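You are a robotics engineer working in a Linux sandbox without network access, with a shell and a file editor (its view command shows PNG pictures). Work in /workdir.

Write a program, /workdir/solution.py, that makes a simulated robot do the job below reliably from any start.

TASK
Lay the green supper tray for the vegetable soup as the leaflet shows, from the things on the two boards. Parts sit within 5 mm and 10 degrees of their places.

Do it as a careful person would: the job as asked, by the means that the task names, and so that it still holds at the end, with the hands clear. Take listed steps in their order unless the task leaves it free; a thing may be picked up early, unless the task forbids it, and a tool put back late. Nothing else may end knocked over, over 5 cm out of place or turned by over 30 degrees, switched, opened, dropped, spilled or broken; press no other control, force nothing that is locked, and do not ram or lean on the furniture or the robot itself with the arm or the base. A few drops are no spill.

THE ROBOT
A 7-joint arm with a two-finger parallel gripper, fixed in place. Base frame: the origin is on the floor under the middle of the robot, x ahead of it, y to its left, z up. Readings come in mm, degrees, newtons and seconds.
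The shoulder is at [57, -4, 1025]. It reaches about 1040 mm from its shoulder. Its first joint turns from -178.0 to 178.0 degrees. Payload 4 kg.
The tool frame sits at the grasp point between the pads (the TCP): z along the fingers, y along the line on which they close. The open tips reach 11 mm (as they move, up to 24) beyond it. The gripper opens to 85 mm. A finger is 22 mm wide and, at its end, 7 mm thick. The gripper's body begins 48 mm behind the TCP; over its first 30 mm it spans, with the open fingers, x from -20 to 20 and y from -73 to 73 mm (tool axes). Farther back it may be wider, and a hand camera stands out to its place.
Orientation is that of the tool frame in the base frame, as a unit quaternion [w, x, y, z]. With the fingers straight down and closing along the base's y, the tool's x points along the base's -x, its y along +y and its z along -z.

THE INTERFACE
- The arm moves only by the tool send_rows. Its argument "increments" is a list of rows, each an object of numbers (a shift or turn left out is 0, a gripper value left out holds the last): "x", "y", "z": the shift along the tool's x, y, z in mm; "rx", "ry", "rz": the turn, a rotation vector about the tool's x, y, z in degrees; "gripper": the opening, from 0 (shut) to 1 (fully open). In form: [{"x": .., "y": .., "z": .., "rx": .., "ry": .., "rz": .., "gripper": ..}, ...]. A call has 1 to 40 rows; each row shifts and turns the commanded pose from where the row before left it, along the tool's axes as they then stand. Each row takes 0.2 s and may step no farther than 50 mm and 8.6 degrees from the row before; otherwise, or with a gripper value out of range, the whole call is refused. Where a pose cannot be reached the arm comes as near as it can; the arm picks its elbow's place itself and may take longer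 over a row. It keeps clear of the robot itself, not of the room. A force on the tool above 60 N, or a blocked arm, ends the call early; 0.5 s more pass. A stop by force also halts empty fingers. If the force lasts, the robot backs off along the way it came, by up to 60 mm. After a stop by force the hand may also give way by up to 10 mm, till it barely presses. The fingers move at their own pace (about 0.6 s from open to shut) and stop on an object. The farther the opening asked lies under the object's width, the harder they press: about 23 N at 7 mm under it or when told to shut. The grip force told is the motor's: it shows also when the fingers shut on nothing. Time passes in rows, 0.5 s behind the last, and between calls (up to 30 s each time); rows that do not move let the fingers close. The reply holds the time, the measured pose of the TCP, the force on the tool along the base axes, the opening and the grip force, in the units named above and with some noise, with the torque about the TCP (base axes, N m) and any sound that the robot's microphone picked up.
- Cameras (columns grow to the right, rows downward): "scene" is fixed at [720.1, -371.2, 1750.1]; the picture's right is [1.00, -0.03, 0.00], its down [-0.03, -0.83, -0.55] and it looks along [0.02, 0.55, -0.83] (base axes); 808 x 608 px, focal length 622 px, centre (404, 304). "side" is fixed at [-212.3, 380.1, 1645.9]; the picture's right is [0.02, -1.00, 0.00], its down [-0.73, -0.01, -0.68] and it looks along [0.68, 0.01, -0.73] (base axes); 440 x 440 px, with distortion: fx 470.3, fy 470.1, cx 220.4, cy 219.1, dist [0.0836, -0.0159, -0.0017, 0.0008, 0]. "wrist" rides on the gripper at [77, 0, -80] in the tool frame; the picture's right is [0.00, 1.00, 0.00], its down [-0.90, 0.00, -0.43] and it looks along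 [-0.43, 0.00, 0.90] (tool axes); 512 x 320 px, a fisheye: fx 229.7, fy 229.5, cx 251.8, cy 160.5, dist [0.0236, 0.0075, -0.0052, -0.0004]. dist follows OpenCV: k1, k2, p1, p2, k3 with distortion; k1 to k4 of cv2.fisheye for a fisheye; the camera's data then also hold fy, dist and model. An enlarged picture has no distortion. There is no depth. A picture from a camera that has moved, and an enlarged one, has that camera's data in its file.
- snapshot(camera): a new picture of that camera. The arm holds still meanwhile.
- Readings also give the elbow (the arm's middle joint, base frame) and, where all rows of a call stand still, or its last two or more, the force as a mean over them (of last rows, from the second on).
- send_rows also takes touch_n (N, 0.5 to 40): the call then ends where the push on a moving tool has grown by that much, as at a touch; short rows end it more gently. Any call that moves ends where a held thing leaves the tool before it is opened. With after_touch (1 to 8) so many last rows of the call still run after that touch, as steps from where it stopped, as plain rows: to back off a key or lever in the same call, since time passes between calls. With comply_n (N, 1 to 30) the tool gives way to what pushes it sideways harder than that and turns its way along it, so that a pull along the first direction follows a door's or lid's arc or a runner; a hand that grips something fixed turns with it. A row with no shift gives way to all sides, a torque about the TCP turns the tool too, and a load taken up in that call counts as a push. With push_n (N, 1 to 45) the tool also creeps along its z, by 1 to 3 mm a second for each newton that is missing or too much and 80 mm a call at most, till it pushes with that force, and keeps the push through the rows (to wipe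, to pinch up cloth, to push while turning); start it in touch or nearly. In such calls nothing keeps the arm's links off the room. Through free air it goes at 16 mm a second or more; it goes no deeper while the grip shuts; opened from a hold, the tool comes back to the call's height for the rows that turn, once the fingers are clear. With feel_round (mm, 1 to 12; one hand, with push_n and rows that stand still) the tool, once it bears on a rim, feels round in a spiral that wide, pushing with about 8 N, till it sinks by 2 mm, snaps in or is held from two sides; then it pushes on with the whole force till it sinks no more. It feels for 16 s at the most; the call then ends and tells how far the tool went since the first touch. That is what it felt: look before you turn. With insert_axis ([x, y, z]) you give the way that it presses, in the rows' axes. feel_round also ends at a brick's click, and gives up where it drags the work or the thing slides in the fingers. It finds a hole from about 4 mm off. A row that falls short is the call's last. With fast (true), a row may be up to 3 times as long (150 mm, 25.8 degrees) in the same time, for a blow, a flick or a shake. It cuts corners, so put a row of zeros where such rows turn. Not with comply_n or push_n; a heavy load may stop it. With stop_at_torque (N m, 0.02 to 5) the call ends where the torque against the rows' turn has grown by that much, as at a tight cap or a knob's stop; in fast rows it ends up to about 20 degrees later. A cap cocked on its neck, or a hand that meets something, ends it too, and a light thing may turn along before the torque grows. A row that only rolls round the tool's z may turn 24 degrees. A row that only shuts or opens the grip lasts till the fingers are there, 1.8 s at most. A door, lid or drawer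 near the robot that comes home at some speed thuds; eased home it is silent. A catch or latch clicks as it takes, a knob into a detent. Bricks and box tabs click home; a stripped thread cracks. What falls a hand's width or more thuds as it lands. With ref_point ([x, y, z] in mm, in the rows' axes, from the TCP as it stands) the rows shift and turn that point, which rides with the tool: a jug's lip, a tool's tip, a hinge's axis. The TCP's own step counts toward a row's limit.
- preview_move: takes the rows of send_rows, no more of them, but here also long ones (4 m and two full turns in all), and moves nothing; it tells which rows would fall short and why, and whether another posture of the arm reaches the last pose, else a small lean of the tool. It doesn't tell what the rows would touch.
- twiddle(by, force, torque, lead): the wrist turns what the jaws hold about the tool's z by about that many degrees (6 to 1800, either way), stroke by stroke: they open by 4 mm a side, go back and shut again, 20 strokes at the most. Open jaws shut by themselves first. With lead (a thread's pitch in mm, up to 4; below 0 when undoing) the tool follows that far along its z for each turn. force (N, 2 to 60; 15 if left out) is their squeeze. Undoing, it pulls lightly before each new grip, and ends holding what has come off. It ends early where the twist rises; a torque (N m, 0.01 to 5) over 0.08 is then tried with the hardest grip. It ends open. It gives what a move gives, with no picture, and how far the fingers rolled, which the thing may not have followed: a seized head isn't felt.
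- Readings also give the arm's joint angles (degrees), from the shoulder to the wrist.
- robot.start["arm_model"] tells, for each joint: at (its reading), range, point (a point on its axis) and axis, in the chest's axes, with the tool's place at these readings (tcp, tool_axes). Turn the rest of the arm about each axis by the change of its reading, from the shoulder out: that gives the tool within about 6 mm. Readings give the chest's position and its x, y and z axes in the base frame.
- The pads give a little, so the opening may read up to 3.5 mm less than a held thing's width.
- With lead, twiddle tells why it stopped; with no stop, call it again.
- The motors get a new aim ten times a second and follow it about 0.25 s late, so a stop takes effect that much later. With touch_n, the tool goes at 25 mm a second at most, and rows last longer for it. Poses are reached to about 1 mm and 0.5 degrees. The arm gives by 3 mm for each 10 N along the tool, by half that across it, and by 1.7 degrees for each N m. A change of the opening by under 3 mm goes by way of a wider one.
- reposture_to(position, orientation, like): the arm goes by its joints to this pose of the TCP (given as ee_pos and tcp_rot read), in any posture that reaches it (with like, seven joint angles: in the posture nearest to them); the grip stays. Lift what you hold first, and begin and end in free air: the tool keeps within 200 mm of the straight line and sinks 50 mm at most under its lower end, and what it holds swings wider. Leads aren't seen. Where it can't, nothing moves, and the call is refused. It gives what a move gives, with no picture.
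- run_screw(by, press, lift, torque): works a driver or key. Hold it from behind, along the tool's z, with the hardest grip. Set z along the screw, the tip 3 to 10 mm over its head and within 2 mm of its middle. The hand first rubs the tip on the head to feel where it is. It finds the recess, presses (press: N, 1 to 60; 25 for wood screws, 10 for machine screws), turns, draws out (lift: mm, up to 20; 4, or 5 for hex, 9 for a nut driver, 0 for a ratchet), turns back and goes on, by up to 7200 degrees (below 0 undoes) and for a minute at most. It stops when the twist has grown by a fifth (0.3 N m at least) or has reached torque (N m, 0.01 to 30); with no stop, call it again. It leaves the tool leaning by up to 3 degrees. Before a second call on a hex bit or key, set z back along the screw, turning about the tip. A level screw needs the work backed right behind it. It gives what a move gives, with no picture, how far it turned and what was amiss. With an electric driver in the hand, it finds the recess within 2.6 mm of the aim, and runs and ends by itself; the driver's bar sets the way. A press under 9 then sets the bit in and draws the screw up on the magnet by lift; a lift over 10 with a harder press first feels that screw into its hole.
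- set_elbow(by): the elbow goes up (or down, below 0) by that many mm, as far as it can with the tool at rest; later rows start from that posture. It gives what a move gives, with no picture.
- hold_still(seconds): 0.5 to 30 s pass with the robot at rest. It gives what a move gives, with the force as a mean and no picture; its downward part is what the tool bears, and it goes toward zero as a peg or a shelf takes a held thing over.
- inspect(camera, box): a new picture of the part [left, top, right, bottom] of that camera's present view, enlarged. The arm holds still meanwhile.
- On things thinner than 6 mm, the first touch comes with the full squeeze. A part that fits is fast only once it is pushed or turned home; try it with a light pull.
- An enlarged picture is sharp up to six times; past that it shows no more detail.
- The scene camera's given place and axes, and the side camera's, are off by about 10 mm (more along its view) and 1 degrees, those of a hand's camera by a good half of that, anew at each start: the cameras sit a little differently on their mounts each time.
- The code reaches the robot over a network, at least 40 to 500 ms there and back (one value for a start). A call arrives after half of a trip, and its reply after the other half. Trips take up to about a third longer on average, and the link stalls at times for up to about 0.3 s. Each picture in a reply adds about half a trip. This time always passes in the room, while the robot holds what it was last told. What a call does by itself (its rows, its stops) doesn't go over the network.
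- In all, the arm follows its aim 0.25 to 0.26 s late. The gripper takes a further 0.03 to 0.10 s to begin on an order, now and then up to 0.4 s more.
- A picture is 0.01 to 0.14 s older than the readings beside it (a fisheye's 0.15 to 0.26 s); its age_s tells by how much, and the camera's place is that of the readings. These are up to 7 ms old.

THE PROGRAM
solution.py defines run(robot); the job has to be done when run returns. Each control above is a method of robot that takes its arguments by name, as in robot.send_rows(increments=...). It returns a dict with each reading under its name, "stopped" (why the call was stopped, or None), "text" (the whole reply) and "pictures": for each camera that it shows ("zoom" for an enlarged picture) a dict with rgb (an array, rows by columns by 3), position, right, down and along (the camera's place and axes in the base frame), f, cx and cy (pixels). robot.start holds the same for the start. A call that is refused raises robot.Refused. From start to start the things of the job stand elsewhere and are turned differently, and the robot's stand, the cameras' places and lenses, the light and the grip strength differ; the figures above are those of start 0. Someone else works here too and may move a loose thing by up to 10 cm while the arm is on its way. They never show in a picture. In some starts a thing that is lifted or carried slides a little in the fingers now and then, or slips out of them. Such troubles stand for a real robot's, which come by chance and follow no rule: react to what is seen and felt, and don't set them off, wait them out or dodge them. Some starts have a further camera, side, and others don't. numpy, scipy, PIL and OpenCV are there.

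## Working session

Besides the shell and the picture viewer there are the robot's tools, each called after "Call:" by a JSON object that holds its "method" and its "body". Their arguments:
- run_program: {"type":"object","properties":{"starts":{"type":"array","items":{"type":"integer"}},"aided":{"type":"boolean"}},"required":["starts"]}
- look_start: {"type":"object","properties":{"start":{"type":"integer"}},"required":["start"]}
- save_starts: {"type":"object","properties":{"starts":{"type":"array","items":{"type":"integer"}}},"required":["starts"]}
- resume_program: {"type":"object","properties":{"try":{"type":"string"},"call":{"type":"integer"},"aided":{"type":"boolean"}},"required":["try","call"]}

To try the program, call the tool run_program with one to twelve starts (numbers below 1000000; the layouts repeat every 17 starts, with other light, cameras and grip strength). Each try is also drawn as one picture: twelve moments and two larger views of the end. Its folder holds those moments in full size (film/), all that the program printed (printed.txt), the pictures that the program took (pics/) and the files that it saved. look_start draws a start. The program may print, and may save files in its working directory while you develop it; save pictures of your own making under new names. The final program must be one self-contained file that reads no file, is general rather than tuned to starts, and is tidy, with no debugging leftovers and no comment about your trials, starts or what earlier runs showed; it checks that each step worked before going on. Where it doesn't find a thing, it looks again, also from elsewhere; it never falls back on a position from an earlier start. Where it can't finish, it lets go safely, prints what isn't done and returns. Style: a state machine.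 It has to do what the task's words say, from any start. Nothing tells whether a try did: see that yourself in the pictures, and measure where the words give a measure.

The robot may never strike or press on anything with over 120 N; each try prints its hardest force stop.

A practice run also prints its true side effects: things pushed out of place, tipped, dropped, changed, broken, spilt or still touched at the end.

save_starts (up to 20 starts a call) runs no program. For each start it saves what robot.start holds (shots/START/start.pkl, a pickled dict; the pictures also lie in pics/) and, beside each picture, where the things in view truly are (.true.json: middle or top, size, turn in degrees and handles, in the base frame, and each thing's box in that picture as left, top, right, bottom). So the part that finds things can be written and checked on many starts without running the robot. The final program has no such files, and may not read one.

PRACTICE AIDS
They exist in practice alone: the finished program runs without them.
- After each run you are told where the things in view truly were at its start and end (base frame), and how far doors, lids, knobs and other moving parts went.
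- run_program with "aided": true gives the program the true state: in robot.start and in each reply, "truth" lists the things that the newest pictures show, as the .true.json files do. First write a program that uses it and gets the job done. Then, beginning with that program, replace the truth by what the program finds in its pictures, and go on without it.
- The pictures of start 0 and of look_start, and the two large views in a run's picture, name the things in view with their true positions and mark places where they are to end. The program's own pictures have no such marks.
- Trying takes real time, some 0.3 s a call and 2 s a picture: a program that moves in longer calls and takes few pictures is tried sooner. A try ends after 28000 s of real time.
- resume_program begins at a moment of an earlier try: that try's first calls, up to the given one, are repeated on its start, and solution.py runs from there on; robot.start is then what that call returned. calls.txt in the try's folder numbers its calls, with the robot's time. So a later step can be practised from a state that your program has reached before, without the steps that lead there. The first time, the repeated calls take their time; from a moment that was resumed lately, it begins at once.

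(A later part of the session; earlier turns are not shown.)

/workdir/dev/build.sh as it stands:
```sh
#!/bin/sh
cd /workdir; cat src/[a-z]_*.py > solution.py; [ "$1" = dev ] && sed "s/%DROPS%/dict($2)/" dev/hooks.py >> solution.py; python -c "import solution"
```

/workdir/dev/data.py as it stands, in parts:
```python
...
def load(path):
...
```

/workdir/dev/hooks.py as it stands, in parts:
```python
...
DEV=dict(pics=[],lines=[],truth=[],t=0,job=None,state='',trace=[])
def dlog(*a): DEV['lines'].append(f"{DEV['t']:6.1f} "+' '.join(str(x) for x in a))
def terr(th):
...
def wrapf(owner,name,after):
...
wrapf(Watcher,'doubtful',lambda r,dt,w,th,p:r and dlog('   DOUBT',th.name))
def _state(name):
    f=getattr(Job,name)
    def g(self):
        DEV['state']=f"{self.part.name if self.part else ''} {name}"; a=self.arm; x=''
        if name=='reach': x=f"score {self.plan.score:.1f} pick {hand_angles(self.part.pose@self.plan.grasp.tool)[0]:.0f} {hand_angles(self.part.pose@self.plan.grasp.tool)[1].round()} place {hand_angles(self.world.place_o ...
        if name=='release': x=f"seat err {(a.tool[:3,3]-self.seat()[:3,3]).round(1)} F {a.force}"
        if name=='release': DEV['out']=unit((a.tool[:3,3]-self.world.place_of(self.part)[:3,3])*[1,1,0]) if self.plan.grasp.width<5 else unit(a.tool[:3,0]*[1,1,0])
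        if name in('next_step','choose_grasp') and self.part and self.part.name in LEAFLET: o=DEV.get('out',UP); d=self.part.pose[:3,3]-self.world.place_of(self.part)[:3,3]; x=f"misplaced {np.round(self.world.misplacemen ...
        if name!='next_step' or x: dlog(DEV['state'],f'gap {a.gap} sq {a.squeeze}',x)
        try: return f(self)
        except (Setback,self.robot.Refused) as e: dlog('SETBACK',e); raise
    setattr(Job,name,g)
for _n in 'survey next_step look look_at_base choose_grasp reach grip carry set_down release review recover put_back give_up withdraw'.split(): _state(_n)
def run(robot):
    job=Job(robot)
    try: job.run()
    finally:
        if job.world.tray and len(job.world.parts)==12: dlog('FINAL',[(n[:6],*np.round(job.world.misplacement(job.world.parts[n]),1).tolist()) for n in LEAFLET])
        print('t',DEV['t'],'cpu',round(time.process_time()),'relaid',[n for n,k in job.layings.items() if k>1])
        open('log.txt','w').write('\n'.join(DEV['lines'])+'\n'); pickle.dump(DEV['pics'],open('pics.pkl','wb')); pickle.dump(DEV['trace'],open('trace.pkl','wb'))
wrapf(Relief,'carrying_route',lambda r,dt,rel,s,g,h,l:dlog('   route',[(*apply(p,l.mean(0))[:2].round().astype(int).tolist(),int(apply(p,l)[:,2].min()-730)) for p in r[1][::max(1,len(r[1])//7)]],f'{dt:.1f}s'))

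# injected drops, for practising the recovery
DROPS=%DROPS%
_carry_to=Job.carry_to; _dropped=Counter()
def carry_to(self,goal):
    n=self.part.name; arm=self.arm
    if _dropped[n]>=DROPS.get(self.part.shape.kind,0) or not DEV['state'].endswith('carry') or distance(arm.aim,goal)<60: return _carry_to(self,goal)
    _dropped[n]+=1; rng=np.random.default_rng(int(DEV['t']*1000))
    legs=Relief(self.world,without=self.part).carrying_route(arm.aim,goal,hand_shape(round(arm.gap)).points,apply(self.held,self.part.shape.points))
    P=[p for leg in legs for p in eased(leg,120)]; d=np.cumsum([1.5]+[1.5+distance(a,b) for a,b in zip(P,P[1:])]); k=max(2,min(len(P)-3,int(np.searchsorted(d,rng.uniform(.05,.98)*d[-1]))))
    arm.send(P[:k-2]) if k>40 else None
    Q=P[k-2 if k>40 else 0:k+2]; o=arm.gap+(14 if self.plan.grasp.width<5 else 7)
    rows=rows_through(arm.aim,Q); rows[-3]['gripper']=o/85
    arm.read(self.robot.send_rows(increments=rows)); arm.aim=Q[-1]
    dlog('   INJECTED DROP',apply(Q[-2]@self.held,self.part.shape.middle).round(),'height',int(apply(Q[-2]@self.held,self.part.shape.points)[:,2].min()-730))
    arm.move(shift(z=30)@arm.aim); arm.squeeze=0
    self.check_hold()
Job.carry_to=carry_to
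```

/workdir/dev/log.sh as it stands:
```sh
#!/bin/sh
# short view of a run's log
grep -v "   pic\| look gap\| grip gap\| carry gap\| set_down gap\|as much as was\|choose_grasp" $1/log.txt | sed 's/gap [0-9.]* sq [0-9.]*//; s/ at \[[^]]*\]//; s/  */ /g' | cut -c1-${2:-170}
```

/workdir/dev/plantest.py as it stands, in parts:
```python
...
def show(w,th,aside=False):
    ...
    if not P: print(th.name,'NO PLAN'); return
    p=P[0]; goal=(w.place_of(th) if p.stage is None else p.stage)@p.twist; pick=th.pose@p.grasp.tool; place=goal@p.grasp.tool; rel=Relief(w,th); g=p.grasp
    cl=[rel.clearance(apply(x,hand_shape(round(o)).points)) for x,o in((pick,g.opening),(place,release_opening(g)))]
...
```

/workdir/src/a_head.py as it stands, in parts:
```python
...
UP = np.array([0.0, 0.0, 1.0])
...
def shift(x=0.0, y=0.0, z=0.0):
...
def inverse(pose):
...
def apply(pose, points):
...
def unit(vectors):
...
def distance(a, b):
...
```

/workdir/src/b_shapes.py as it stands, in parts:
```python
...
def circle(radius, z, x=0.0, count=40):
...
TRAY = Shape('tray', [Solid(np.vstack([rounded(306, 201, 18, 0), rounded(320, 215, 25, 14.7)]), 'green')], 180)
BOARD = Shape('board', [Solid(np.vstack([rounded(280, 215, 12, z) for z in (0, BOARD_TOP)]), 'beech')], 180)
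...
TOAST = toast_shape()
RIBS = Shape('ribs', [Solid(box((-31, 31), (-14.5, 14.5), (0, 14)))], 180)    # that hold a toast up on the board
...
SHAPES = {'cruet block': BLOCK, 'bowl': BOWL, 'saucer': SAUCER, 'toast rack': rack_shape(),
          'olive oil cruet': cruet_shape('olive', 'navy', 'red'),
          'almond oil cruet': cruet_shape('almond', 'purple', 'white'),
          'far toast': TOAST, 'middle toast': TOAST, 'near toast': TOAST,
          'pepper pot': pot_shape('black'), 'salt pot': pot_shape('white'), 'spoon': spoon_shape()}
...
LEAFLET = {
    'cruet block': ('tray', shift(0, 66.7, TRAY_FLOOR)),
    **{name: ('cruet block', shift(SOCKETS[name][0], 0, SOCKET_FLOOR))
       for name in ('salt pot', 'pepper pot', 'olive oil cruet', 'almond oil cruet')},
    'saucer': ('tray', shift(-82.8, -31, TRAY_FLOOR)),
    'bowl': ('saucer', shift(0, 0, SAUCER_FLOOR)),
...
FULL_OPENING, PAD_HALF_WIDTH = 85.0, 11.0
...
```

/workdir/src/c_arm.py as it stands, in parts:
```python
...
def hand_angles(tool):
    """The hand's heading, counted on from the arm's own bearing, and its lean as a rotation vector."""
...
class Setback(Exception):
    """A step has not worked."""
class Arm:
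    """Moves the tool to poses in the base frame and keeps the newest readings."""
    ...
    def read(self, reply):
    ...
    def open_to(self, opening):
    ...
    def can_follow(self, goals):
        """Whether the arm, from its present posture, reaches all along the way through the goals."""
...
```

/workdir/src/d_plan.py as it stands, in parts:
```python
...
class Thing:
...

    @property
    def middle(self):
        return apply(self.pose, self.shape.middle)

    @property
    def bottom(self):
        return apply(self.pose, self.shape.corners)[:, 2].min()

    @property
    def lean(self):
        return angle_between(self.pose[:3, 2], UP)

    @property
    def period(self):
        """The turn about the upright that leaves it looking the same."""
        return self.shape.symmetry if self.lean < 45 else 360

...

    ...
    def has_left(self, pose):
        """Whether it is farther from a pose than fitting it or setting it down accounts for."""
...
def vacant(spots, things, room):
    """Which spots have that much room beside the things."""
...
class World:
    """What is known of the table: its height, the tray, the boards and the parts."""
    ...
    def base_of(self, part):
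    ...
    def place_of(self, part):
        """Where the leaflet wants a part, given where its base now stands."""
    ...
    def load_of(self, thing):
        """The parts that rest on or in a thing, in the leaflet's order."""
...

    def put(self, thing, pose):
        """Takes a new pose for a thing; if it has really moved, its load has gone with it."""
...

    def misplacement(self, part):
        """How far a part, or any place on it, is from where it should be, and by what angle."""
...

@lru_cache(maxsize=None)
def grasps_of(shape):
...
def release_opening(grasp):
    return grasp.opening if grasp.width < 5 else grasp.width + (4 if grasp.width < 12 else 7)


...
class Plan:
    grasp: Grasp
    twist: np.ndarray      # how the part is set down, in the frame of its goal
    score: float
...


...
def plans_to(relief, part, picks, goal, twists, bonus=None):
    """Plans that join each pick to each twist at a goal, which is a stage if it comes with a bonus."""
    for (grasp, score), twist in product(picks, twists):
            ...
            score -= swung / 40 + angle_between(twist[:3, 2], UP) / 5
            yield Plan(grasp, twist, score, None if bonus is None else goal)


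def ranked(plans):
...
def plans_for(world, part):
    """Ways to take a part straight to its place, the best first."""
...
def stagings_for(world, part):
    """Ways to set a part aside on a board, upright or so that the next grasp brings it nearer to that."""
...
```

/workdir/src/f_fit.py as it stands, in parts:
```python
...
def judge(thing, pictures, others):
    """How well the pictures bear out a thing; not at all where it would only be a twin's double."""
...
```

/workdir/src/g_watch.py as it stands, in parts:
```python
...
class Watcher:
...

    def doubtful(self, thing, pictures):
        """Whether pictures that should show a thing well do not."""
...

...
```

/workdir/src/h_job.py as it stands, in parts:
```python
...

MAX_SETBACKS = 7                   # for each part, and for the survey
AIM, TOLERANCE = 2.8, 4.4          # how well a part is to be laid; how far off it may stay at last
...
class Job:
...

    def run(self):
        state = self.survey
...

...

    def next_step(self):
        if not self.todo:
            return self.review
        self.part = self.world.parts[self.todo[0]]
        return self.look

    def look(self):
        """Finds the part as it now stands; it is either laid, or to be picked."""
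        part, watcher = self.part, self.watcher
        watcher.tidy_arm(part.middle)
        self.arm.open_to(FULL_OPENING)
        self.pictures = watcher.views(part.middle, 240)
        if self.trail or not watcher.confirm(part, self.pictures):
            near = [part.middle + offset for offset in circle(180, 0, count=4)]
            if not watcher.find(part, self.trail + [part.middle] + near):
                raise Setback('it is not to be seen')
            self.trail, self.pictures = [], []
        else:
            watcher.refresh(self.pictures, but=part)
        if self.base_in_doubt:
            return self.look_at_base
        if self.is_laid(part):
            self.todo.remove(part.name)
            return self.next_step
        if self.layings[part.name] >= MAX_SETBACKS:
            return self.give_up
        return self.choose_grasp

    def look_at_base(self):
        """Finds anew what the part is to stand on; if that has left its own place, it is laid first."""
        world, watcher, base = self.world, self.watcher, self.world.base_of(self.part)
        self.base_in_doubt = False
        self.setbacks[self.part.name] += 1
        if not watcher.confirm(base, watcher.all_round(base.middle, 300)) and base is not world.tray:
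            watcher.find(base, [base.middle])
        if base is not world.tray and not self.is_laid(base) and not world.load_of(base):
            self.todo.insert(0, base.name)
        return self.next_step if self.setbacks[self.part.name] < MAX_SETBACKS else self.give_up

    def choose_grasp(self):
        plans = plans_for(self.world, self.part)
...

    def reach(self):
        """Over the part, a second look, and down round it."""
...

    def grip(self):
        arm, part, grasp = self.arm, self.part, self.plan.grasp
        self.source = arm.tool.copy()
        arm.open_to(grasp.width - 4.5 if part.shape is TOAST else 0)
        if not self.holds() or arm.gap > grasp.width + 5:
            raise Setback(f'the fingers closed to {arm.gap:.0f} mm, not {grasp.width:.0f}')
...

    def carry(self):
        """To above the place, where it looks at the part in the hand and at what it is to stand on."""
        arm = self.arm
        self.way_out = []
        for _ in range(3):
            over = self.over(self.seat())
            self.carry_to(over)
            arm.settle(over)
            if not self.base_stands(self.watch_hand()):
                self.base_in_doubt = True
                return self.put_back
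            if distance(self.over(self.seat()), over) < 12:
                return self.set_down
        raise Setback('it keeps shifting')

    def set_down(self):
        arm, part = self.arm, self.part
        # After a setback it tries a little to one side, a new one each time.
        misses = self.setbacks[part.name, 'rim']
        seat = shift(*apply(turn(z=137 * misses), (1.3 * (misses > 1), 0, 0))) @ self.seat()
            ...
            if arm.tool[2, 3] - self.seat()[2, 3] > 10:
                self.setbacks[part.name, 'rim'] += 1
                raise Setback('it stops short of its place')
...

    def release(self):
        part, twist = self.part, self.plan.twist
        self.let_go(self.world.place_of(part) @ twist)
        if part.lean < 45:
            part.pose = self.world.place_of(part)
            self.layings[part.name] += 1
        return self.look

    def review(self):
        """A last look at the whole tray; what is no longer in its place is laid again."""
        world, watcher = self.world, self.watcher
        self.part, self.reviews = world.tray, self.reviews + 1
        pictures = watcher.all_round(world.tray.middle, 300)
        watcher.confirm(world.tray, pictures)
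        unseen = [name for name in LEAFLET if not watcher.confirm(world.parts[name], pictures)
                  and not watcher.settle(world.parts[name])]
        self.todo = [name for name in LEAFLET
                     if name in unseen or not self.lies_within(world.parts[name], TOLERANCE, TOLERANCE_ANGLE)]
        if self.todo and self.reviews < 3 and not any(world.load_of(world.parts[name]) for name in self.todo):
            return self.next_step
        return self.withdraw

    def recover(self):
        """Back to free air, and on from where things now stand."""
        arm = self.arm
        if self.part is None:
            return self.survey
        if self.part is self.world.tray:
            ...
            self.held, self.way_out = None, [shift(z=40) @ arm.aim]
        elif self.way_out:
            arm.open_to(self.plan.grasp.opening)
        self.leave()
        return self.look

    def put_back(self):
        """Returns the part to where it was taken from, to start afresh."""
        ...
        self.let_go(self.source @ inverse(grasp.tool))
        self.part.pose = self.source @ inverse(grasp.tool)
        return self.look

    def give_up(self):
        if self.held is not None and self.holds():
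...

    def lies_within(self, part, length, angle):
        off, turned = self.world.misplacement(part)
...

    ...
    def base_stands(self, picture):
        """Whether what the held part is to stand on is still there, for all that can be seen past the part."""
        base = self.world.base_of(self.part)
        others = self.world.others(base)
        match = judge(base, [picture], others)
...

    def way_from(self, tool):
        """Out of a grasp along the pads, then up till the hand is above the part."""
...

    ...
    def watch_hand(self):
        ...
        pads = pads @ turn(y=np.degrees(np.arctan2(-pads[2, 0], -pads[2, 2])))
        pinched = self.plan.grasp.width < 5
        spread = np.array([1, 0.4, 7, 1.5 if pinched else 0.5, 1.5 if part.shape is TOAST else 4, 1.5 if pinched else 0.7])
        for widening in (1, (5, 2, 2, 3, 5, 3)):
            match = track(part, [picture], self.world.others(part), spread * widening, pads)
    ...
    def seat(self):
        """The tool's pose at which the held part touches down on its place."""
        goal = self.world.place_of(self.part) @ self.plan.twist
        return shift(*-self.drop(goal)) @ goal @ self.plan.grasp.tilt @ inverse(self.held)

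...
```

```bash
cd /workdir; cp src/h_job.py /tmp/h_job_old.py; cat > /tmp/e1.py <<'EOF'
from dev.ed import *
P='src/h_job.py'
cut(P,'MAX_SETBACKS = 7','    def run(self):','''MAX_SETBACKS, MAX_PICKS = 10, 14   # for each part
MAX_REVIEWS = 4
AIM, TOLERANCE = 2.8, 4.4          # how well a part is to be laid; how far off it may stay at last
AIM_ANGLE, TOLERANCE_ANGLE = 5, 8.5
BASE_MARGIN = 0.6                  # by how much both are less for a part that others stand on


class Job:
    """The state machine: each state is a method that returns the next one."""

    def __init__(self, robot):
        self.robot, self.arm, self.world = robot, Arm(robot), World(TABLE_HEIGHT)
        self.watcher = Watcher(robot, self.arm, self.world)
        self.laid = set()
        self.setbacks, self.picks, self.layings, self.stagings, self.misses = (Counter() for _ in range(5))
        self.reviews = 0
        self.part = self.plan = None
        self.pictures = []       # of the part as it stands
        self.source = None       # the tool's pose when it took the part
        self.held = None         # the part's pose in the tool's frame, while it is in the hand
        self.way_out = []        # poses that take the fingers clear of the part
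        self.trail = []          # spots where a dropped part may lie

''')
cut(P,'    def next_step(self):','    def reach(self):','''    def next_step(self):
        """Goes on with the first step of the leaflet that is not done, or is no longer."""
        seen, parts = self.part, self.world.parts
        self.laid = {name for name in self.laid if self.is_laid(parts[name], patience=1)}
        if not self.todo:
            return self.withdraw if seen is self.world.tray or self.reviews >= MAX_REVIEWS else self.review
        self.part = self.world.first_to_move(*map(parts.get, self.todo))
        return self.choose_grasp if self.part is seen else self.look

    def look(self):
        self.watcher.tidy_arm(self.part.middle)
        self.arm.open_to(FULL_OPENING)
        self.pictures = self.watcher.views(self.part.middle, 240)
        return self.locate

    def locate(self):
        """Takes the part's pose from the newest pictures, or searches for it, and notes whether it is laid."""
        part, watcher = self.part, self.watcher
        if self.trail or not watcher.confirm(part, self.pictures):
            near = [part.middle + offset for offset in circle(180, 0, count=4)]
            if not watcher.find(part, self.trail + [part.middle] + near):
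                raise Setback('it is not to be seen')
            self.trail, self.pictures = [], []
        else:
            watcher.refresh(self.pictures, but=part)
        # The more often a part has been laid, the less closely it has to lie.
        if self.is_laid(part, patience=1 if self.world.load_of(part) else (self.layings[part.name] - 1) / 2):
            self.laid.add(part.name)
        return self.next_step

    def choose_grasp(self):
        """Plans the part's way to its place; to a free spot if it is in the way, or cannot be taken there at once."""
        world, part = self.world, self.part
        if self.picks[part.name] >= MAX_PICKS:
            return self.give_up
        plans = plans_for(world, part) if part.name == self.todo[0] else []
        if not plans or plans[0].score < 5 and self.stagings[part.name] < (4 if part.lean > 20 else 1):
            plans = ranked(plans + stagings_for(world, part))
        for self.plan in plans[2 * (self.misses[part.name, 'grasp'] // 2):][:12]:
            pick, place = (pose @ self.plan.grasp.tool for pose in (part.pose, self.goal @ self.plan.twist))
            if self.plan.score > -15 and self.arm.can_follow([shift(z=70) @ pick, pick, shift(z=70) @ pick,
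                                                              shift(z=70) @ place, place]):
                return self.reach
        raise Setback('the hand cannot get at it')

''')
sub(P,"""        self.source = arm.tool.copy()
""","""        self.source = arm.tool.copy()
        self.picks[part.name] += 1
""")
cut(P,'    def carry(self):','    def set_down(self):','''    def carry(self):
        """To above the goal, where it looks at the part in the hand and at what it is to stand on."""
        arm = self.arm
        self.way_out = []
        for _ in range(3):
            over = self.over(self.seat())
            self.carry_to(over)
            arm.settle(over)
            picture = self.watch_hand()
            if self.plan.stage is None and not self.watcher.still_there(self.world.base_of(self.part), picture):
                return self.put_back
            if distance(self.over(self.seat()), over) < 12:
                return self.set_down
        raise Setback('it keeps shifting')

''')
sub(P,"misses = self.setbacks[part.name, 'rim']","misses = self.misses[part.name, 'place']")
sub(P,"self.setbacks[part.name, 'rim'] += 1","self.misses[part.name, 'place'] += 1")
cut(P,'    def release(self):','    def recover(self):','''    def release(self):
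        self.let_go(self.goal @ self.plan.twist)
        self.part.pose = self.goal
        if self.plan.stage is not None:
            self.stagings[self.part.name] += 1
            return self.look
        self.layings[self.part.name] += 1
        return self.check

    def check(self):
        """Looks from three sides at the part just laid and at what it stands on."""
        self.arm.open_to(FULL_OPENING)
        self.pictures = self.watcher.all_round(self.part.middle, 260)
        self.watcher.confirm(self.world.base_of(self.part), self.pictures)
        return self.locate

    def review(self):
        """A last look at the whole tray; what is no longer in its place is laid again."""
        world, watcher = self.world, self.watcher
        self.part, self.reviews = world.tray, self.reviews + 1
        pictures = watcher.all_round(world.tray.middle, 300)
        watcher.confirm(world.tray, pictures)
        self.laid = {name for name in LEAFLET
                     if watcher.confirm(world.parts[name], pictures) or watcher.settle(world.parts[name])}
        return self.next_step

''')
sub(P,"""        elif self.way_out:
            arm.open_to(self.plan.grasp.opening)
        self.leave()
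        return self.look
""","""        elif self.way_out:
            self.misses[self.part.name, 'grasp'] += 1
            arm.open_to(self.plan.grasp.opening)
        self.leave()
        return self.look
""")
sub(P,"""        self.part.pose = self.source @ inverse(grasp.tool)
        return self.look

""","""        return self.look_at_base

    def look_at_base(self):
        watcher, base = self.watcher, self.world.base_of(self.part)
        self.arm.open_to(FULL_OPENING)
        if not watcher.confirm(base, watcher.all_round(base.middle, 300)) and base is not self.world.tray:
            watcher.find(base, [base.middle])
        return self.look

""")
cut(P,'    def lies_within(self','    def way_from(self','''    @property
    def todo(self):
        return [name for name in LEAFLET if name not in self.laid]

    @property
    def goal(self):
        return self.world.place_of(self.part) if self.plan.stage is None else self.plan.stage

    def is_laid(self, part, patience):
        """Whether a part is in its place: as closely as is aimed at with no patience, within tolerance with all."""
        off, turned = self.world.misplacement(part)
        off += BASE_MARGIN * any(base == part.name for base, _ in LEAFLET.values())
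        return (off <= np.interp(patience, (0, 1), (AIM, TOLERANCE))
                and turned <= np.interp(patience, (0, 1), (AIM_ANGLE, TOLERANCE_ANGLE)))

''')
sub(P,"""        pinched = self.plan.grasp.width < 5
        spread = np.array([1, 0.4, 7, 1.5 if pinched else 0.5, 1.5 if part.shape is TOAST else 4, 1.5 if pinched else 0.7])
""","""        width = self.plan.grasp.width
        spread = np.array([1, 0.4, 7, 1.5, 4, 1.5] if width < 5 else [1, 0.4, 7, 0.5, 1.5 if width < 12 else 4, 0.7])
""")
sub(P,"""        goal = self.world.place_of(self.part) @ self.plan.twist
        return shift(*-self.drop""","""        goal = self.goal @ self.plan.twist
        return shift(*-self.drop""")
sub(P,"""        base = self.world.base_of(self.part)
        return shift(z=base""","""        if self.plan.stage is not None:
            return shift(z=22) @ seat
        base = self.world.base_of(self.part)
        return shift(z=base""")
sub('src/g_watch.py','''    def doubtful(self''','''    def still_there(self, base, picture):
        """Whether what a held part is to stand on has kept its spot, for all that can be seen past the part."""
        others = self.world.others(base)
        match = judge(base, [picture], others)
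        if match.sight > 0.2 and match.edges > 0.4:
            return True
        match = track(base, [self.picture(base.middle, 1000)], others, base.sliding)
        if match.good and match.edges > 0.6 and base.shape is not TRAY and not match.thing.has_left(base.pose):
            self.world.put(base, match.thing.pose)
        return match.sight < 0.12 or match.edges > 0.4 and not match.thing.has_left(base.pose)

    def doubtful(self''')
sub('src/d_plan.py','''    def put(self, thing, pose):''','''    def first_to_move(self, part, *strays):
        """What has to be moved first for laying a part: what lies on it or at its place, or else itself."""
        there = replace(part, pose=self.place_of(part))
        part = next((stray for stray in strays if not vacant(apply(stray.pose, stray.shape.points), [there], 2).all()),
                    part)
        while self.load_of(part):
            part = self.load_of(part)[-1]
        return part

    def put(self, thing, pose):''')
sub('src/d_plan.py',"return grasp.opening if grasp.width < 5 else grasp.width + (4 if grasp.width < 12 else 7)","return grasp.opening if grasp.width < 5 else grasp.width + (7 if 12 <= grasp.width < 54 else 4)")
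EOF
python - <<'EOF'
exec(open('/tmp/e1.py').read())
EOF
sh dev/build.sh; ls runs | tail -12; cat runs/015_start7/calls.txt | head -20; wc -l runs/015_start7/calls.txt
```

```text
011_start28
011_start29
011_start30
011_start31
011_start32
012_start1
013_start2
014_start2
014_start3
014_start5
015_start7
015_start8
1 0.1 s inspect
2 16.0 s reposture_to
3 16.8 s send_rows
4 20.5 s send_rows
5 20.6 s inspect
6 24.7 s send_rows
7 24.8 s inspect
8 29.6 s send_rows
9 29.7 s inspect
10 34.2 s send_rows
11 34.3 s inspect
12 38.5 s send_rows
13 38.6 s inspect
14 73.9 s send_rows
15 74.0 s inspect
16 78.4 s send_rows
17 78.5 s inspect
18 85.1 s send_rows
19 85.2 s inspect
20 92.5 s send_rows
363 runs/015_start7/calls.txt
```

```bash
cd /workdir; cat > /tmp/e2.py <<'EOF'
from dev.ed import *
P='src/h_job.py'
cut(P,"        for self.plan in plans[2 *","    def reach(self):",'''        for plan in sorted(plans, key=lambda plan: 3 * self.misses[part.name, plan.grasp] - plan.score)[:24]:
            pick, place = part.pose @ plan.grasp.tool, plan.goal @ plan.twist @ plan.grasp.tool
            if plan.score > -15 and self.arm.can_follow([shift(z=70) @ pick, pick, shift(z=70) @ pick,
                                                         shift(z=70) @ place, place]):
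                self.plan = plan
                return self.reach
        raise Setback('the hand cannot get at it')

''')
sub(P,"if self.plan.stage is None and not self.watcher","if not self.plan.aside and not self.watcher")
s=open(P).read().replace("self.plan.stage is not None","self.plan.aside"); open(P,'w').write(s)
sub(P,"return self.world.place_of(self.part) if self.plan.stage is None else self.plan.stage","return self.plan.goal if self.plan.aside else self.world.place_of(self.part)")
sub(P,"self.misses[self.part.name, 'grasp'] += 1","self.misses[self.part.name, self.plan.grasp] += 1")
D='src/d_plan.py'
cut(D,"    twist: np.ndarray      # how the part","@lru_cache",'''    goal: np.ndarray
    twist: np.ndarray      # how the part is set down, in the frame of its goal
    aside: bool            # whether the goal is a free spot, not the part's place
    score: float


''')
sub(D,'"""Plans that join each pick to each twist at a goal, which is a stage if it comes with a bonus."""','"""Plans that join each pick to each twist at a goal; a free spot comes with a bonus."""')
sub(D,"yield Plan(grasp, twist, score, None if bonus is None else goal)","yield Plan(grasp, goal, twist, bonus is not None, score)")
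T='dev/plantest.py'
s=open(T).read().replace("(w.place_of(th) if p.stage is None else p.stage)","p.goal").replace("p.stage is None","not p.aside"); open(T,'w').write(s)
H='dev/hooks.py'
cut(H,"def _state(name):","wrapf(Relief,'carrying_route'",'''def _state(name):
    f=getattr(Job,name)
    def g(self):
        DEV['state']=f"{self.part.name if self.part else ''} {name}"; a=self.arm; x=''
        if name=='reach':
            p=self.plan; x=f"score {p.score:.1f} w{p.grasp.width} pick {hand_angles(self.part.pose@p.grasp.tool)[0]:.0f} {hand_angles(self.part.pose@p.grasp.tool)[1].round()} place {hand_angles(p.goal@p.twist@p.grasp.tool)[0]:.0f}"+(f" ASIDE {apply(p.goal,self.part.shape.middle).round()} up {p.goal[2,:3].round(1)}" if p.aside else '')
        if name=='release': x=f"seat err {(a.tool[:3,3]-self.seat()[:3,3]).round(1)} F {a.force}"
        if name=='release': DEV['out']=unit((a.tool[:3,3]-self.goal[:3,3])*[1,1,0]) if self.plan.grasp.width<5 else unit(a.tool[:3,0]*[1,1,0])
        if name=='next_step' and self.part and self.part.name in LEAFLET:
            o=DEV.get('out',UP); d=self.part.pose[:3,3]-self.world.place_of(self.part)[:3,3]; m=self.world.misplacement(self.part)
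            if m[0]<100: x=f"misplaced {np.round(m,1)} out/side {d@o:.1f} {d@np.cross(UP,o):.1f} {terr(self.part)} TRAY {terr(self.world.tray)}"
        if name=='reach' and not DEV.get('resumed'):
            w=self.world; st=dict(call=DEV['rows'],table=w.table,tray=w.tray.pose,boards=[b.pose for b in w.boards],ribs=[b.pose for b in w.ribs],parts={n:t.pose for n,t in w.parts.items()},mount=self.watcher.mount,white=self.watcher.white,lens={k:self.watcher.lens[k] for k in('cx','cy','f')},laid=set(self.laid),aim=a.aim)
            if self.part.name not in DEV['states']: DEV['states'][self.part.name]=st; x+=f" call {DEV['rows']}"
        if name not in('next_step','locate') or x: dlog(DEV['state'],f'gap {a.gap} sq {a.squeeze}',x)
        try: return f(self)
        except (Setback,self.robot.Refused) as e: dlog('SETBACK',e); raise
    setattr(Job,name,g)
for _n in 'survey next_step look locate check look_at_base choose_grasp reach grip carry set_down release review recover put_back give_up withdraw'.split(): _state(_n)
class Proxy:
    def __init__(s,r): s.r=r; s.n=0
    def __getattr__(s,k):
        v=getattr(s.r,k)
        if k in('start','Refused'): return v
        def f(**a):
            s.n+=1
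            if k=='send_rows': DEV['rows']=s.n
            return v(**a)
        return f
OPT=%DROPS%
def run(robot):
    DEV['states']={}; robot=Proxy(robot)
    if 'resume' in OPT:
        st=pickle.load(open(f"/workdir/runs/{OPT['resume'][0]}/states.pkl",'rb'))[OPT['resume'][1]]; DEV['resumed']=1
        robot.start.setdefault('pictures',{})['wrist']=st['lens']
        job=Job(robot); w=job.world; w.table=st['table']; w.tray=Thing('tray',TRAY,st['tray']); w.boards=[Thing('board',BOARD,p) for p in st['boards']]; w.ribs=[Thing('ribs',RIBS,p) for p in st['ribs']]
        w.parts={n:Thing(n,SHAPES[n],p) for n,p in st['parts'].items()}; job.watcher.mount,job.watcher.white,job.laid=st['mount'],st['white'],st['laid']; job.arm.aim=st['aim']
        job.survey=job.next_step
        if 'until' in OPT:
            _ns=job.next_step; job.next_step=job.survey=lambda: (job.withdraw if r==job.look and list(LEAFLET).index(job.todo[0])>list(LEAFLET).index(OPT['until']) else r) if (r:=_ns()) else r
    else: job=Job(robot)
    try: job.run()
    finally:
        if job.world.tray and len(job.world.parts)==12: dlog('FINAL',[(n[:6],*np.round(job.world.misplacement(job.world.parts[n]),1).tolist()) for n in LEAFLET])
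        print('t',DEV['t'],'cpu',round(time.process_time()),'relaid',[n for n,k in job.layings.items() if k>1],'staged',dict(job.stagings))
        open('log.txt','w').write('\\n'.join(DEV['lines'])+'\\n'); pickle.dump(DEV['pics'],open('pics.pkl','wb')); pickle.dump(DEV['trace'],open('trace.pkl','wb')); pickle.dump(DEV['states'],open('states.pkl','wb'))
''')
sub(H,"DROPS=%DROPS%\n","DROPS=OPT\n")
sub(H,"rng=np.random.default_rng(int(DEV['t']*1000))","rng=np.random.default_rng(int(DEV['t']*1000)+OPT.get('seed',0))")
sub(H,"rng.uniform(.05,.98)","rng.uniform(*OPT.get('at',(.05,.98)))")
EOF
python - <<'EOF'
exec(open('/tmp/e2.py').read())
EOF
sed -i 's/ look gap\\|/ look gap\\| check gap\\|/' dev/log.sh
sh dev/build.sh dev; python -m dev.plantest 0 | head -20
```

```text
layout 0
cruet blo  19.7 w54 h -46> -41 lean 25>25 cl [ 2 14]  2.8s
salt pot   28.1 w31 h  -1>   4 lean  0> 0 cl [14  4]  5.3s
  fallen 1 229
salt pot   20.8 w31 h   8> -56 lean 50>40 cl [14 14]  3.8s
pepper po  25.7 w31 h  -1>   4 lean  0> 0 cl [14  4]  4.7s
olive oil  34.5 w36 h  -1> -11 lean  0> 0 cl [14 14]  3.9s
almond oi  34.9 w36 h  -1> -11 lean  0> 0 cl [14 14]  3.7s
  fallen 1 97
almond oi   7.8 w36 h  56> 120 lean  0> 0 cl [14 14] STAGE [278. -46.  27.] up [-1.  0.  0.] (direct None) 6.2s
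almond oi  24.5 w36 h 120> 124 lean 55>35 cl [14 14]  3.4s
saucer     23.6 w4 h -20> -11 lean 45>45 cl [ 8 14]  3.7s
bowl       35.6 w4 h  70>  64 lean  9> 9 cl [14 14]  4.1s
toast rac  31.3 w53 h 130>  49 lean 10>10 cl [14 14]  3.2s
  fallen 1 15
toast rac  21.2 w53 h -26>  49 lean 40>50 cl [14 14]  1.1s
  fallen 2 6
toast rac  13.5 w31 h -35>   0 lean 40>50 cl [14 14] STAGE [276. -59.  54.] up [1. 0. 0.] (direct None) 6.4s
toast rac  24.6 w53 h -90>  49 lean 55>35 cl [14 14]  1.4s
  fallen 3 293
```

Call:
{"method": "run_program", "body": {"starts": [9,10,11], "aided": true}}

```text
start 9: the program ran to its end; ended at 1580 s after 617 calls; force stops 0; side effects: none; picture: runs/016_start9/film.png
truly, at the start (base frame, mm): green supper tray middle [525.0, 308.0, 738.0], turned -46.0 degrees; cruet block middle [800.0, 149.0, 752.0], turned -45.0 degrees; olive oil cruet middle [687.0, 155.0, 797.0], turned -45.0 degrees; salt pot middle [638.0, 105.0, 769.0], turned -45.0 degrees; pepper pot middle [737.0, 106.0, 769.0], turned -45.0 degrees; almond oil cruet middle [688.0, 56.0, 797.0], turned -45.0 degrees; yellow saucer middle [292.0, 669.0, 749.0], turned -49.0 degrees; yellow bowl middle [390.0, 559.0, 766.0], turned -49.0 degrees; toast rack middle [309.0, 488.0, 754.0], turned 41.0 degrees; toast half middle [765.0, -34.0, 768.0], turned -45.0 degrees; toast half middle [790.0, -8.0, 768.0], turned -45.0 degrees; toast half middle [815.0, 17.0, 768.0], turned -45.0 degrees; yellow spoon middle [221.0, 585.0, 750.0], turned -49.0 degrees
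truly, at the end (base frame, mm): green supper tray middle [525.0, 308.0, 738.0], turned -46.0 degrees; cruet block middle [573.0, 355.0, 747.0], turned -46.0 degrees; olive oil cruet middle [522.0, 406.0, 798.0], turned -45.0 degrees; salt pot middle [557.0, 371.0, 770.0], turned -45.0 degrees; pepper pot middle [589.0, 338.0, 770.0], turned -45.0 degrees; almond oil cruet middle [624.0, 301.0, 798.0], turned -45.0 degrees; yellow saucer middle [443.0, 349.0, 744.0], turned -34.0 degrees; yellow bowl middle [443.0, 348.0, 765.0], turned -47.0 degrees; toast rack middle [572.0, 216.0, 749.0], turned -46.0 degrees; toast half middle [553.0, 200.0, 769.0], turned -46.0 degrees; toast half middle [572.0, 217.0, 769.0], turned -46.0 degrees; toast half middle [591.0, 234.0, 769.0], turned -46.0 degrees; yellow spoon middle [507.0, 274.0, 745.0], turned -136.0 degrees; beech board middle [769.0, 81.0, 742.0], turned -44.0 degrees
pepper pot: it stops short of its place
saucer: the fingers met something beside it
The tray is laid.
t 1580.2 cpu 483 relaid ['saucer', 'bowl'] staged {}

start 10: the program ran to its end; ended at 1384 s after 508 calls; force stops 0; side effects: none; picture: runs/016_start10/film.png
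truly, at the start (base frame, mm): green supper tray middle [544.0, 303.0, 738.0], turned -47.0 degrees; cruet block middle [789.0, 115.0, 752.0], turned -44.0 degrees; olive oil cruet middle [676.0, 120.0, 797.0], turned -44.0 degrees; salt pot middle [627.0, 69.0, 769.0], turned -44.0 degrees; pepper pot middle [726.0, 71.0, 769.0], turned -44.0 degrees; almond oil cruet middle [678.0, 21.0, 797.0], turned -44.0 degrees; yellow saucer middle [253.0, 637.0, 749.0], turned -41.0 degrees; yellow bowl middle [364.0, 541.0, 766.0], turned -41.0 degrees; toast rack middle [293.0, 460.0, 754.0], turned 49.0 degrees; toast half middle [756.0, -68.0, 768.0], turned -44.0 degrees; toast half middle [781.0, -42.0, 768.0], turned -44.0 degrees; toast half middle [806.0, -16.0, 768.0], turned -44.0 degrees; yellow spoon middle [193.0, 545.0, 750.0], turned -41.0 degrees; bread slice middle [746.0, 473.0, 769.0]; bread plate middle [728.0, 468.0, 749.0], turned -45.0 degrees
truly, at the end (base frame, mm): green supper tray middle [544.0, 303.0, 738.0], turned -47.0 degrees; cruet block middle [594.0, 348.0, 747.0], turned -47.0 degrees; olive oil cruet middle [546.0, 401.0, 798.0], turned -46.0 degrees; salt pot middle [579.0, 366.0, 770.0], turned -46.0 degrees; pepper pot middle [611.0, 331.0, 770.0], turned -46.0 degrees; almond oil cruet middle [645.0, 294.0, 798.0], turned -46.0 degrees; yellow saucer middle [466.0, 343.0, 744.0], turned -30.0 degrees; yellow bowl middle [466.0, 344.0, 765.0], turned -43.0 degrees; toast rack middle [586.0, 209.0, 749.0], turned -47.0 degrees; toast half middle [567.0, 193.0, 769.0], turned -48.0 degrees; toast half middle [606.0, 226.0, 769.0], turned -48.0 degrees; toast half middle [587.0, 209.0, 769.0], turned -48.0 degrees; yellow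 spoon middle [527.0, 269.0, 745.0], turned -137.0 degrees; beech board middle [758.0, 47.0, 742.0], turned -44.0 degrees; bread plate middle [728.0, 468.0, 749.0], turned -45.0 degrees; bread slice middle [746.0, 473.0, 769.0]
cruet block: it slipped out of the fingers
The tray is laid.
t 1384.0 cpu 392 relaid ['saucer'] staged {}

start 11: the program ran to its end; ended at 1185 s after 450 calls; force stops 0; side effects: none; picture: runs/016_start11/film.png
truly, at the start (base frame, mm): green supper tray middle [514.0, 330.0, 738.0], turned -44.0 degrees; cruet block middle [786.0, 114.0, 752.0], turned -43.0 degrees; olive oil cruet middle [673.0, 118.0, 797.0], turned -43.0 degrees; salt pot middle [625.0, 67.0, 769.0], turned -43.0 degrees; pepper pot middle [724.0, 70.0, 769.0], turned -43.0 degrees; almond oil cruet middle [675.0, 19.0, 797.0], turned -43.0 degrees; yellow saucer middle [254.0, 627.0, 749.0], turned -50.0 degrees; yellow bowl middle [350.0, 516.0, 766.0], turned -50.0 degrees; toast rack middle [267.0, 446.0, 754.0], turned 40.0 degrees; toast half middle [754.0, -69.0, 768.0], turned -43.0 degrees; toast half middle [779.0, -43.0, 768.0], turned -43.0 degrees; toast half middle [804.0, -17.0, 768.0], turned -43.0 degrees; yellow spoon middle [181.0, 545.0, 750.0], turned -50.0 degrees; beech board middle [756.0, 46.0, 742.0], turned -43.0 degrees
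truly, at the end (base frame, mm): green supper tray middle [514.0, 330.0, 738.0], turned -44.0 degrees; cruet block middle [561.0, 378.0, 747.0], turned -45.0 degrees; olive oil cruet middle [510.0, 428.0, 798.0], turned -42.0 degrees; salt pot middle [545.0, 396.0, 770.0], turned -43.0 degrees; pepper pot middle [580.0, 361.0, 770.0], turned -43.0 degrees; almond oil cruet middle [613.0, 326.0, 798.0], turned -42.0 degrees; yellow saucer middle [432.0, 367.0, 744.0], turned -34.0 degrees; yellow bowl middle [432.0, 367.0, 765.0], turned -50.0 degrees; toast rack middle [561.0, 239.0, 749.0], turned -44.0 degrees; toast half middle [542.0, 222.0, 769.0], turned -44.0 degrees; toast half middle [562.0, 239.0, 769.0], turned -44.0 degrees; toast half middle [579.0, 258.0, 769.0], turned -44.0 degrees; yellow spoon middle [498.0, 295.0, 745.0], turned -135.0 degrees; beech board middle [756.0, 46.0, 742.0], turned -43.0 degrees; bread plate middle [728.0, 467.0, 749.0], turned -45.0 degrees; bread slice middle [746.0, 473.0, 769.0]
saucer: the arm fell short
The tray is laid.
t 1185.1 cpu 356 relaid [] staged {}
```

```bash
cd /workdir; cat > dev/brief.sh <<'EOF'
#!/bin/sh
# the decisions of a run
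grep "SETBACK\|misplaced\|reach gap\|!!\|DOUBT\|CANNOT\|FINAL\|put_back\|review\|INJECTED\|give_up" $1/log.txt | grep -v "as much as was" | sed 's/gap [0-9.]* sq [0-9.]*//; s/  */ /g; s/next_step//; s/\[ /[/g; s/tilt 0\/0 //g' | cut -c1-${2:-170}
EOF
sh dev/brief.sh runs/016_start9; python -m dev.mv runs/016_start9 2.5
```

```text
 145.3 DOUBT far toast
 145.3 DOUBT middle toast
 145.3 cruet block reach score 22.4 w54 pick -44 [-14. -14. 0.] place -46 call 27
 223.1 cruet block  misplaced [0.7 0.4] out/side 0.3 -0.2 ERR [-1.3 0.7 1.5] yaw 0.3 TRAY ERR [-1.3 0.7 2.3] yaw -0.0
 238.3 DOUBT middle toast
 238.3 salt pot reach score 28.2 w31 pick -0 [0. 0. 0.] place -1 call 66
 310.2 salt pot  misplaced [0.8 0. ] out/side 0.7 -0.4 ERR [-1.2 0.5 1.5] TRAY ERR [-1.3 0.7 2.3] yaw -0.0
 327.4 pepper pot reach score 26.9 w31 pick 0 [-0. -0. 0.] place -1 call 104
 369.1 SETBACK it stops short of its place
 409.2 pepper pot  misplaced [0.3 0. ] out/side -0.2 0.2 ERR [-0.5 -0.1 1.5] TRAY ERR [-1.3 0.7 2.3] yaw -0.0
 424.9 olive oil cruet reach score 34.5 w36 pick -15 [0. 0. 0.] place -16 call 147
 499.4 olive oil cruet  misplaced [1.2 0. ] out/side 0.8 -0.9 ERR [-0.7 -0. 1. ] TRAY ERR [-1.3 0.7 2.3] yaw -0.0
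 512.1 almond oil cruet reach score 34.9 w36 pick -15 [-0. -0. 0.] place -16 call 184
 584.4 almond oil cruet  misplaced [0.9 0. ] out/side 0.4 -0.8 ERR [-0.5 0.5 1. ] TRAY ERR [-1.3 0.7 2.3] yaw -0.0
 601.3 saucer reach score 23.1 w4 pick -30 [39. -22. 0.] place -16 call 220
 681.9 saucer  misplaced [4.4 0. ] out/side -4.1 -1.6 ERR [-1.2 0.2 1.5] TRAY ERR [-1. 0.8 2.3] yaw 0.1
 681.9 saucer reach score 31.8 w4 pick 74 [-14. -48. 0.] place 74
 707.6 SETBACK the fingers met something beside it
 718.1 saucer  misplaced [4.7 0. ] out/side -4.4 -1.5 ERR [-1. 0.4 1.5] TRAY ERR [-1. 0.8 2.3] yaw 0.1
 718.1 saucer reach score 31.7 w4 pick 14 [49. 12. 0.] place 14
 781.3 saucer  misplaced [3. 0.] out/side -2.9 -0.9 ERR [-1.4 0.3 1.5] TRAY ERR [-1. 0.7 2.3] yaw 0.0
 781.3 saucer reach score 31.7 w4 pick 14 [49. 12. 0.] place 14
 858.4 saucer  misplaced [3.4 0. ] out/side -2.9 -1.8 ERR [-1.1 0.1 1.5] TRAY ERR [-0.8 0.7 2.3] yaw 0.1
 876.0 bowl reach score 35.7 w4 pick 60 [-4. -8. 0.] place 59 call 340
 945.6 bowl  misplaced [3.5 0. ] out/side 2.2 -2.8 ERR [-1.1 0.6 2. ] TRAY ERR [-0.8 0.7 2.3] yaw 0.1
 945.6 bowl reach score 35.9 w4 pick 29 [8. 4. 0.] place 29
1015.9 bowl  misplaced [1.1 0. ] out/side -1.1 -0.2 ERR [-0.6 -0.1 2. ] TRAY ERR [-0.8 0.7 2.3] yaw 0.1
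1030.0 toast rack reach score 31.1 w53 pick 131 [8. 7. 0.] place 44 call 413
1105.2 toast rack  misplaced [1.9 0. ] out/side 0.4 -1.8 ERR [-0.9 0.2 2. ] yaw -0.0 TRAY ERR [-1.1 1.1 2.3] yaw 0.0
1127.2 far toast reach score 17.3 w11 pick -45 [-18. -18. 0.] place -47 call 452
1197.9 far toast  misplaced [1.6 0.5] out/side 0.9 1.3 ERR [-0.8 0.7 1.5] yaw -0.4 TRAY ERR [-1.1 1.1 2.3] yaw 0.0
1217.7 middle toast reach score 16.2 w11 pick -45 [-11. -11. 0.] place -46 call 489
1285.5 middle toast  misplaced [1.1 0.1] out/side -0.3 1.0 ERR [-1.2 0.7 1.5] yaw 0.0 TRAY ERR [-1.1 1.1 2.3] yaw 0.0
1305.7 near toast reach score 23.8 w11 pick -44 [-7. -7. 0.] place -46 call 524
1379.8 near toast  misplaced [1.3 0.4] out/side -0.9 0.9 ERR [-0.8 0.6 1.5] yaw -0.1 TRAY ERR [-1.1 1.1 2.3] yaw 0.0
1400.0 spoon reach score 27.6 w13 pick 131 [23. 20. 0.] place 44 call 562
1473.4 spoon  misplaced [0.5 0.2] out/side 0.5 0.2 ERR [-1.7 -1.1 1.5] tilt 0/23 yaw -0.2 TRAY ERR [-0.9 0.9 2.3] yaw 0.1
1473.4 spoon review 
1580.2 FINAL [('cruet ', 0.8, 0.5), ('salt p', 1.2, 0.0), ('pepper', 0.1, 0.0), ('olive ', 0.7, 0.0), ('almond', 2.0, 0.0), ('saucer', 1.9, 0.0), ('bowl', 1.0, 0.0), ('to
369-372 pepper pot recover: pepper pot [591. 339. 789.] -> [588. 337. 807.] yaw -45.0->-45.0 tcp [590. 339. 811.] -> [587. 337. 828.]
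656-658 saucer release: yellow saucer [446. 352. 749.] -> [445. 351. 744.] yaw -34.0->-35.0 tcp [427. 290. 781.] -> [426. 285. 764.]
```

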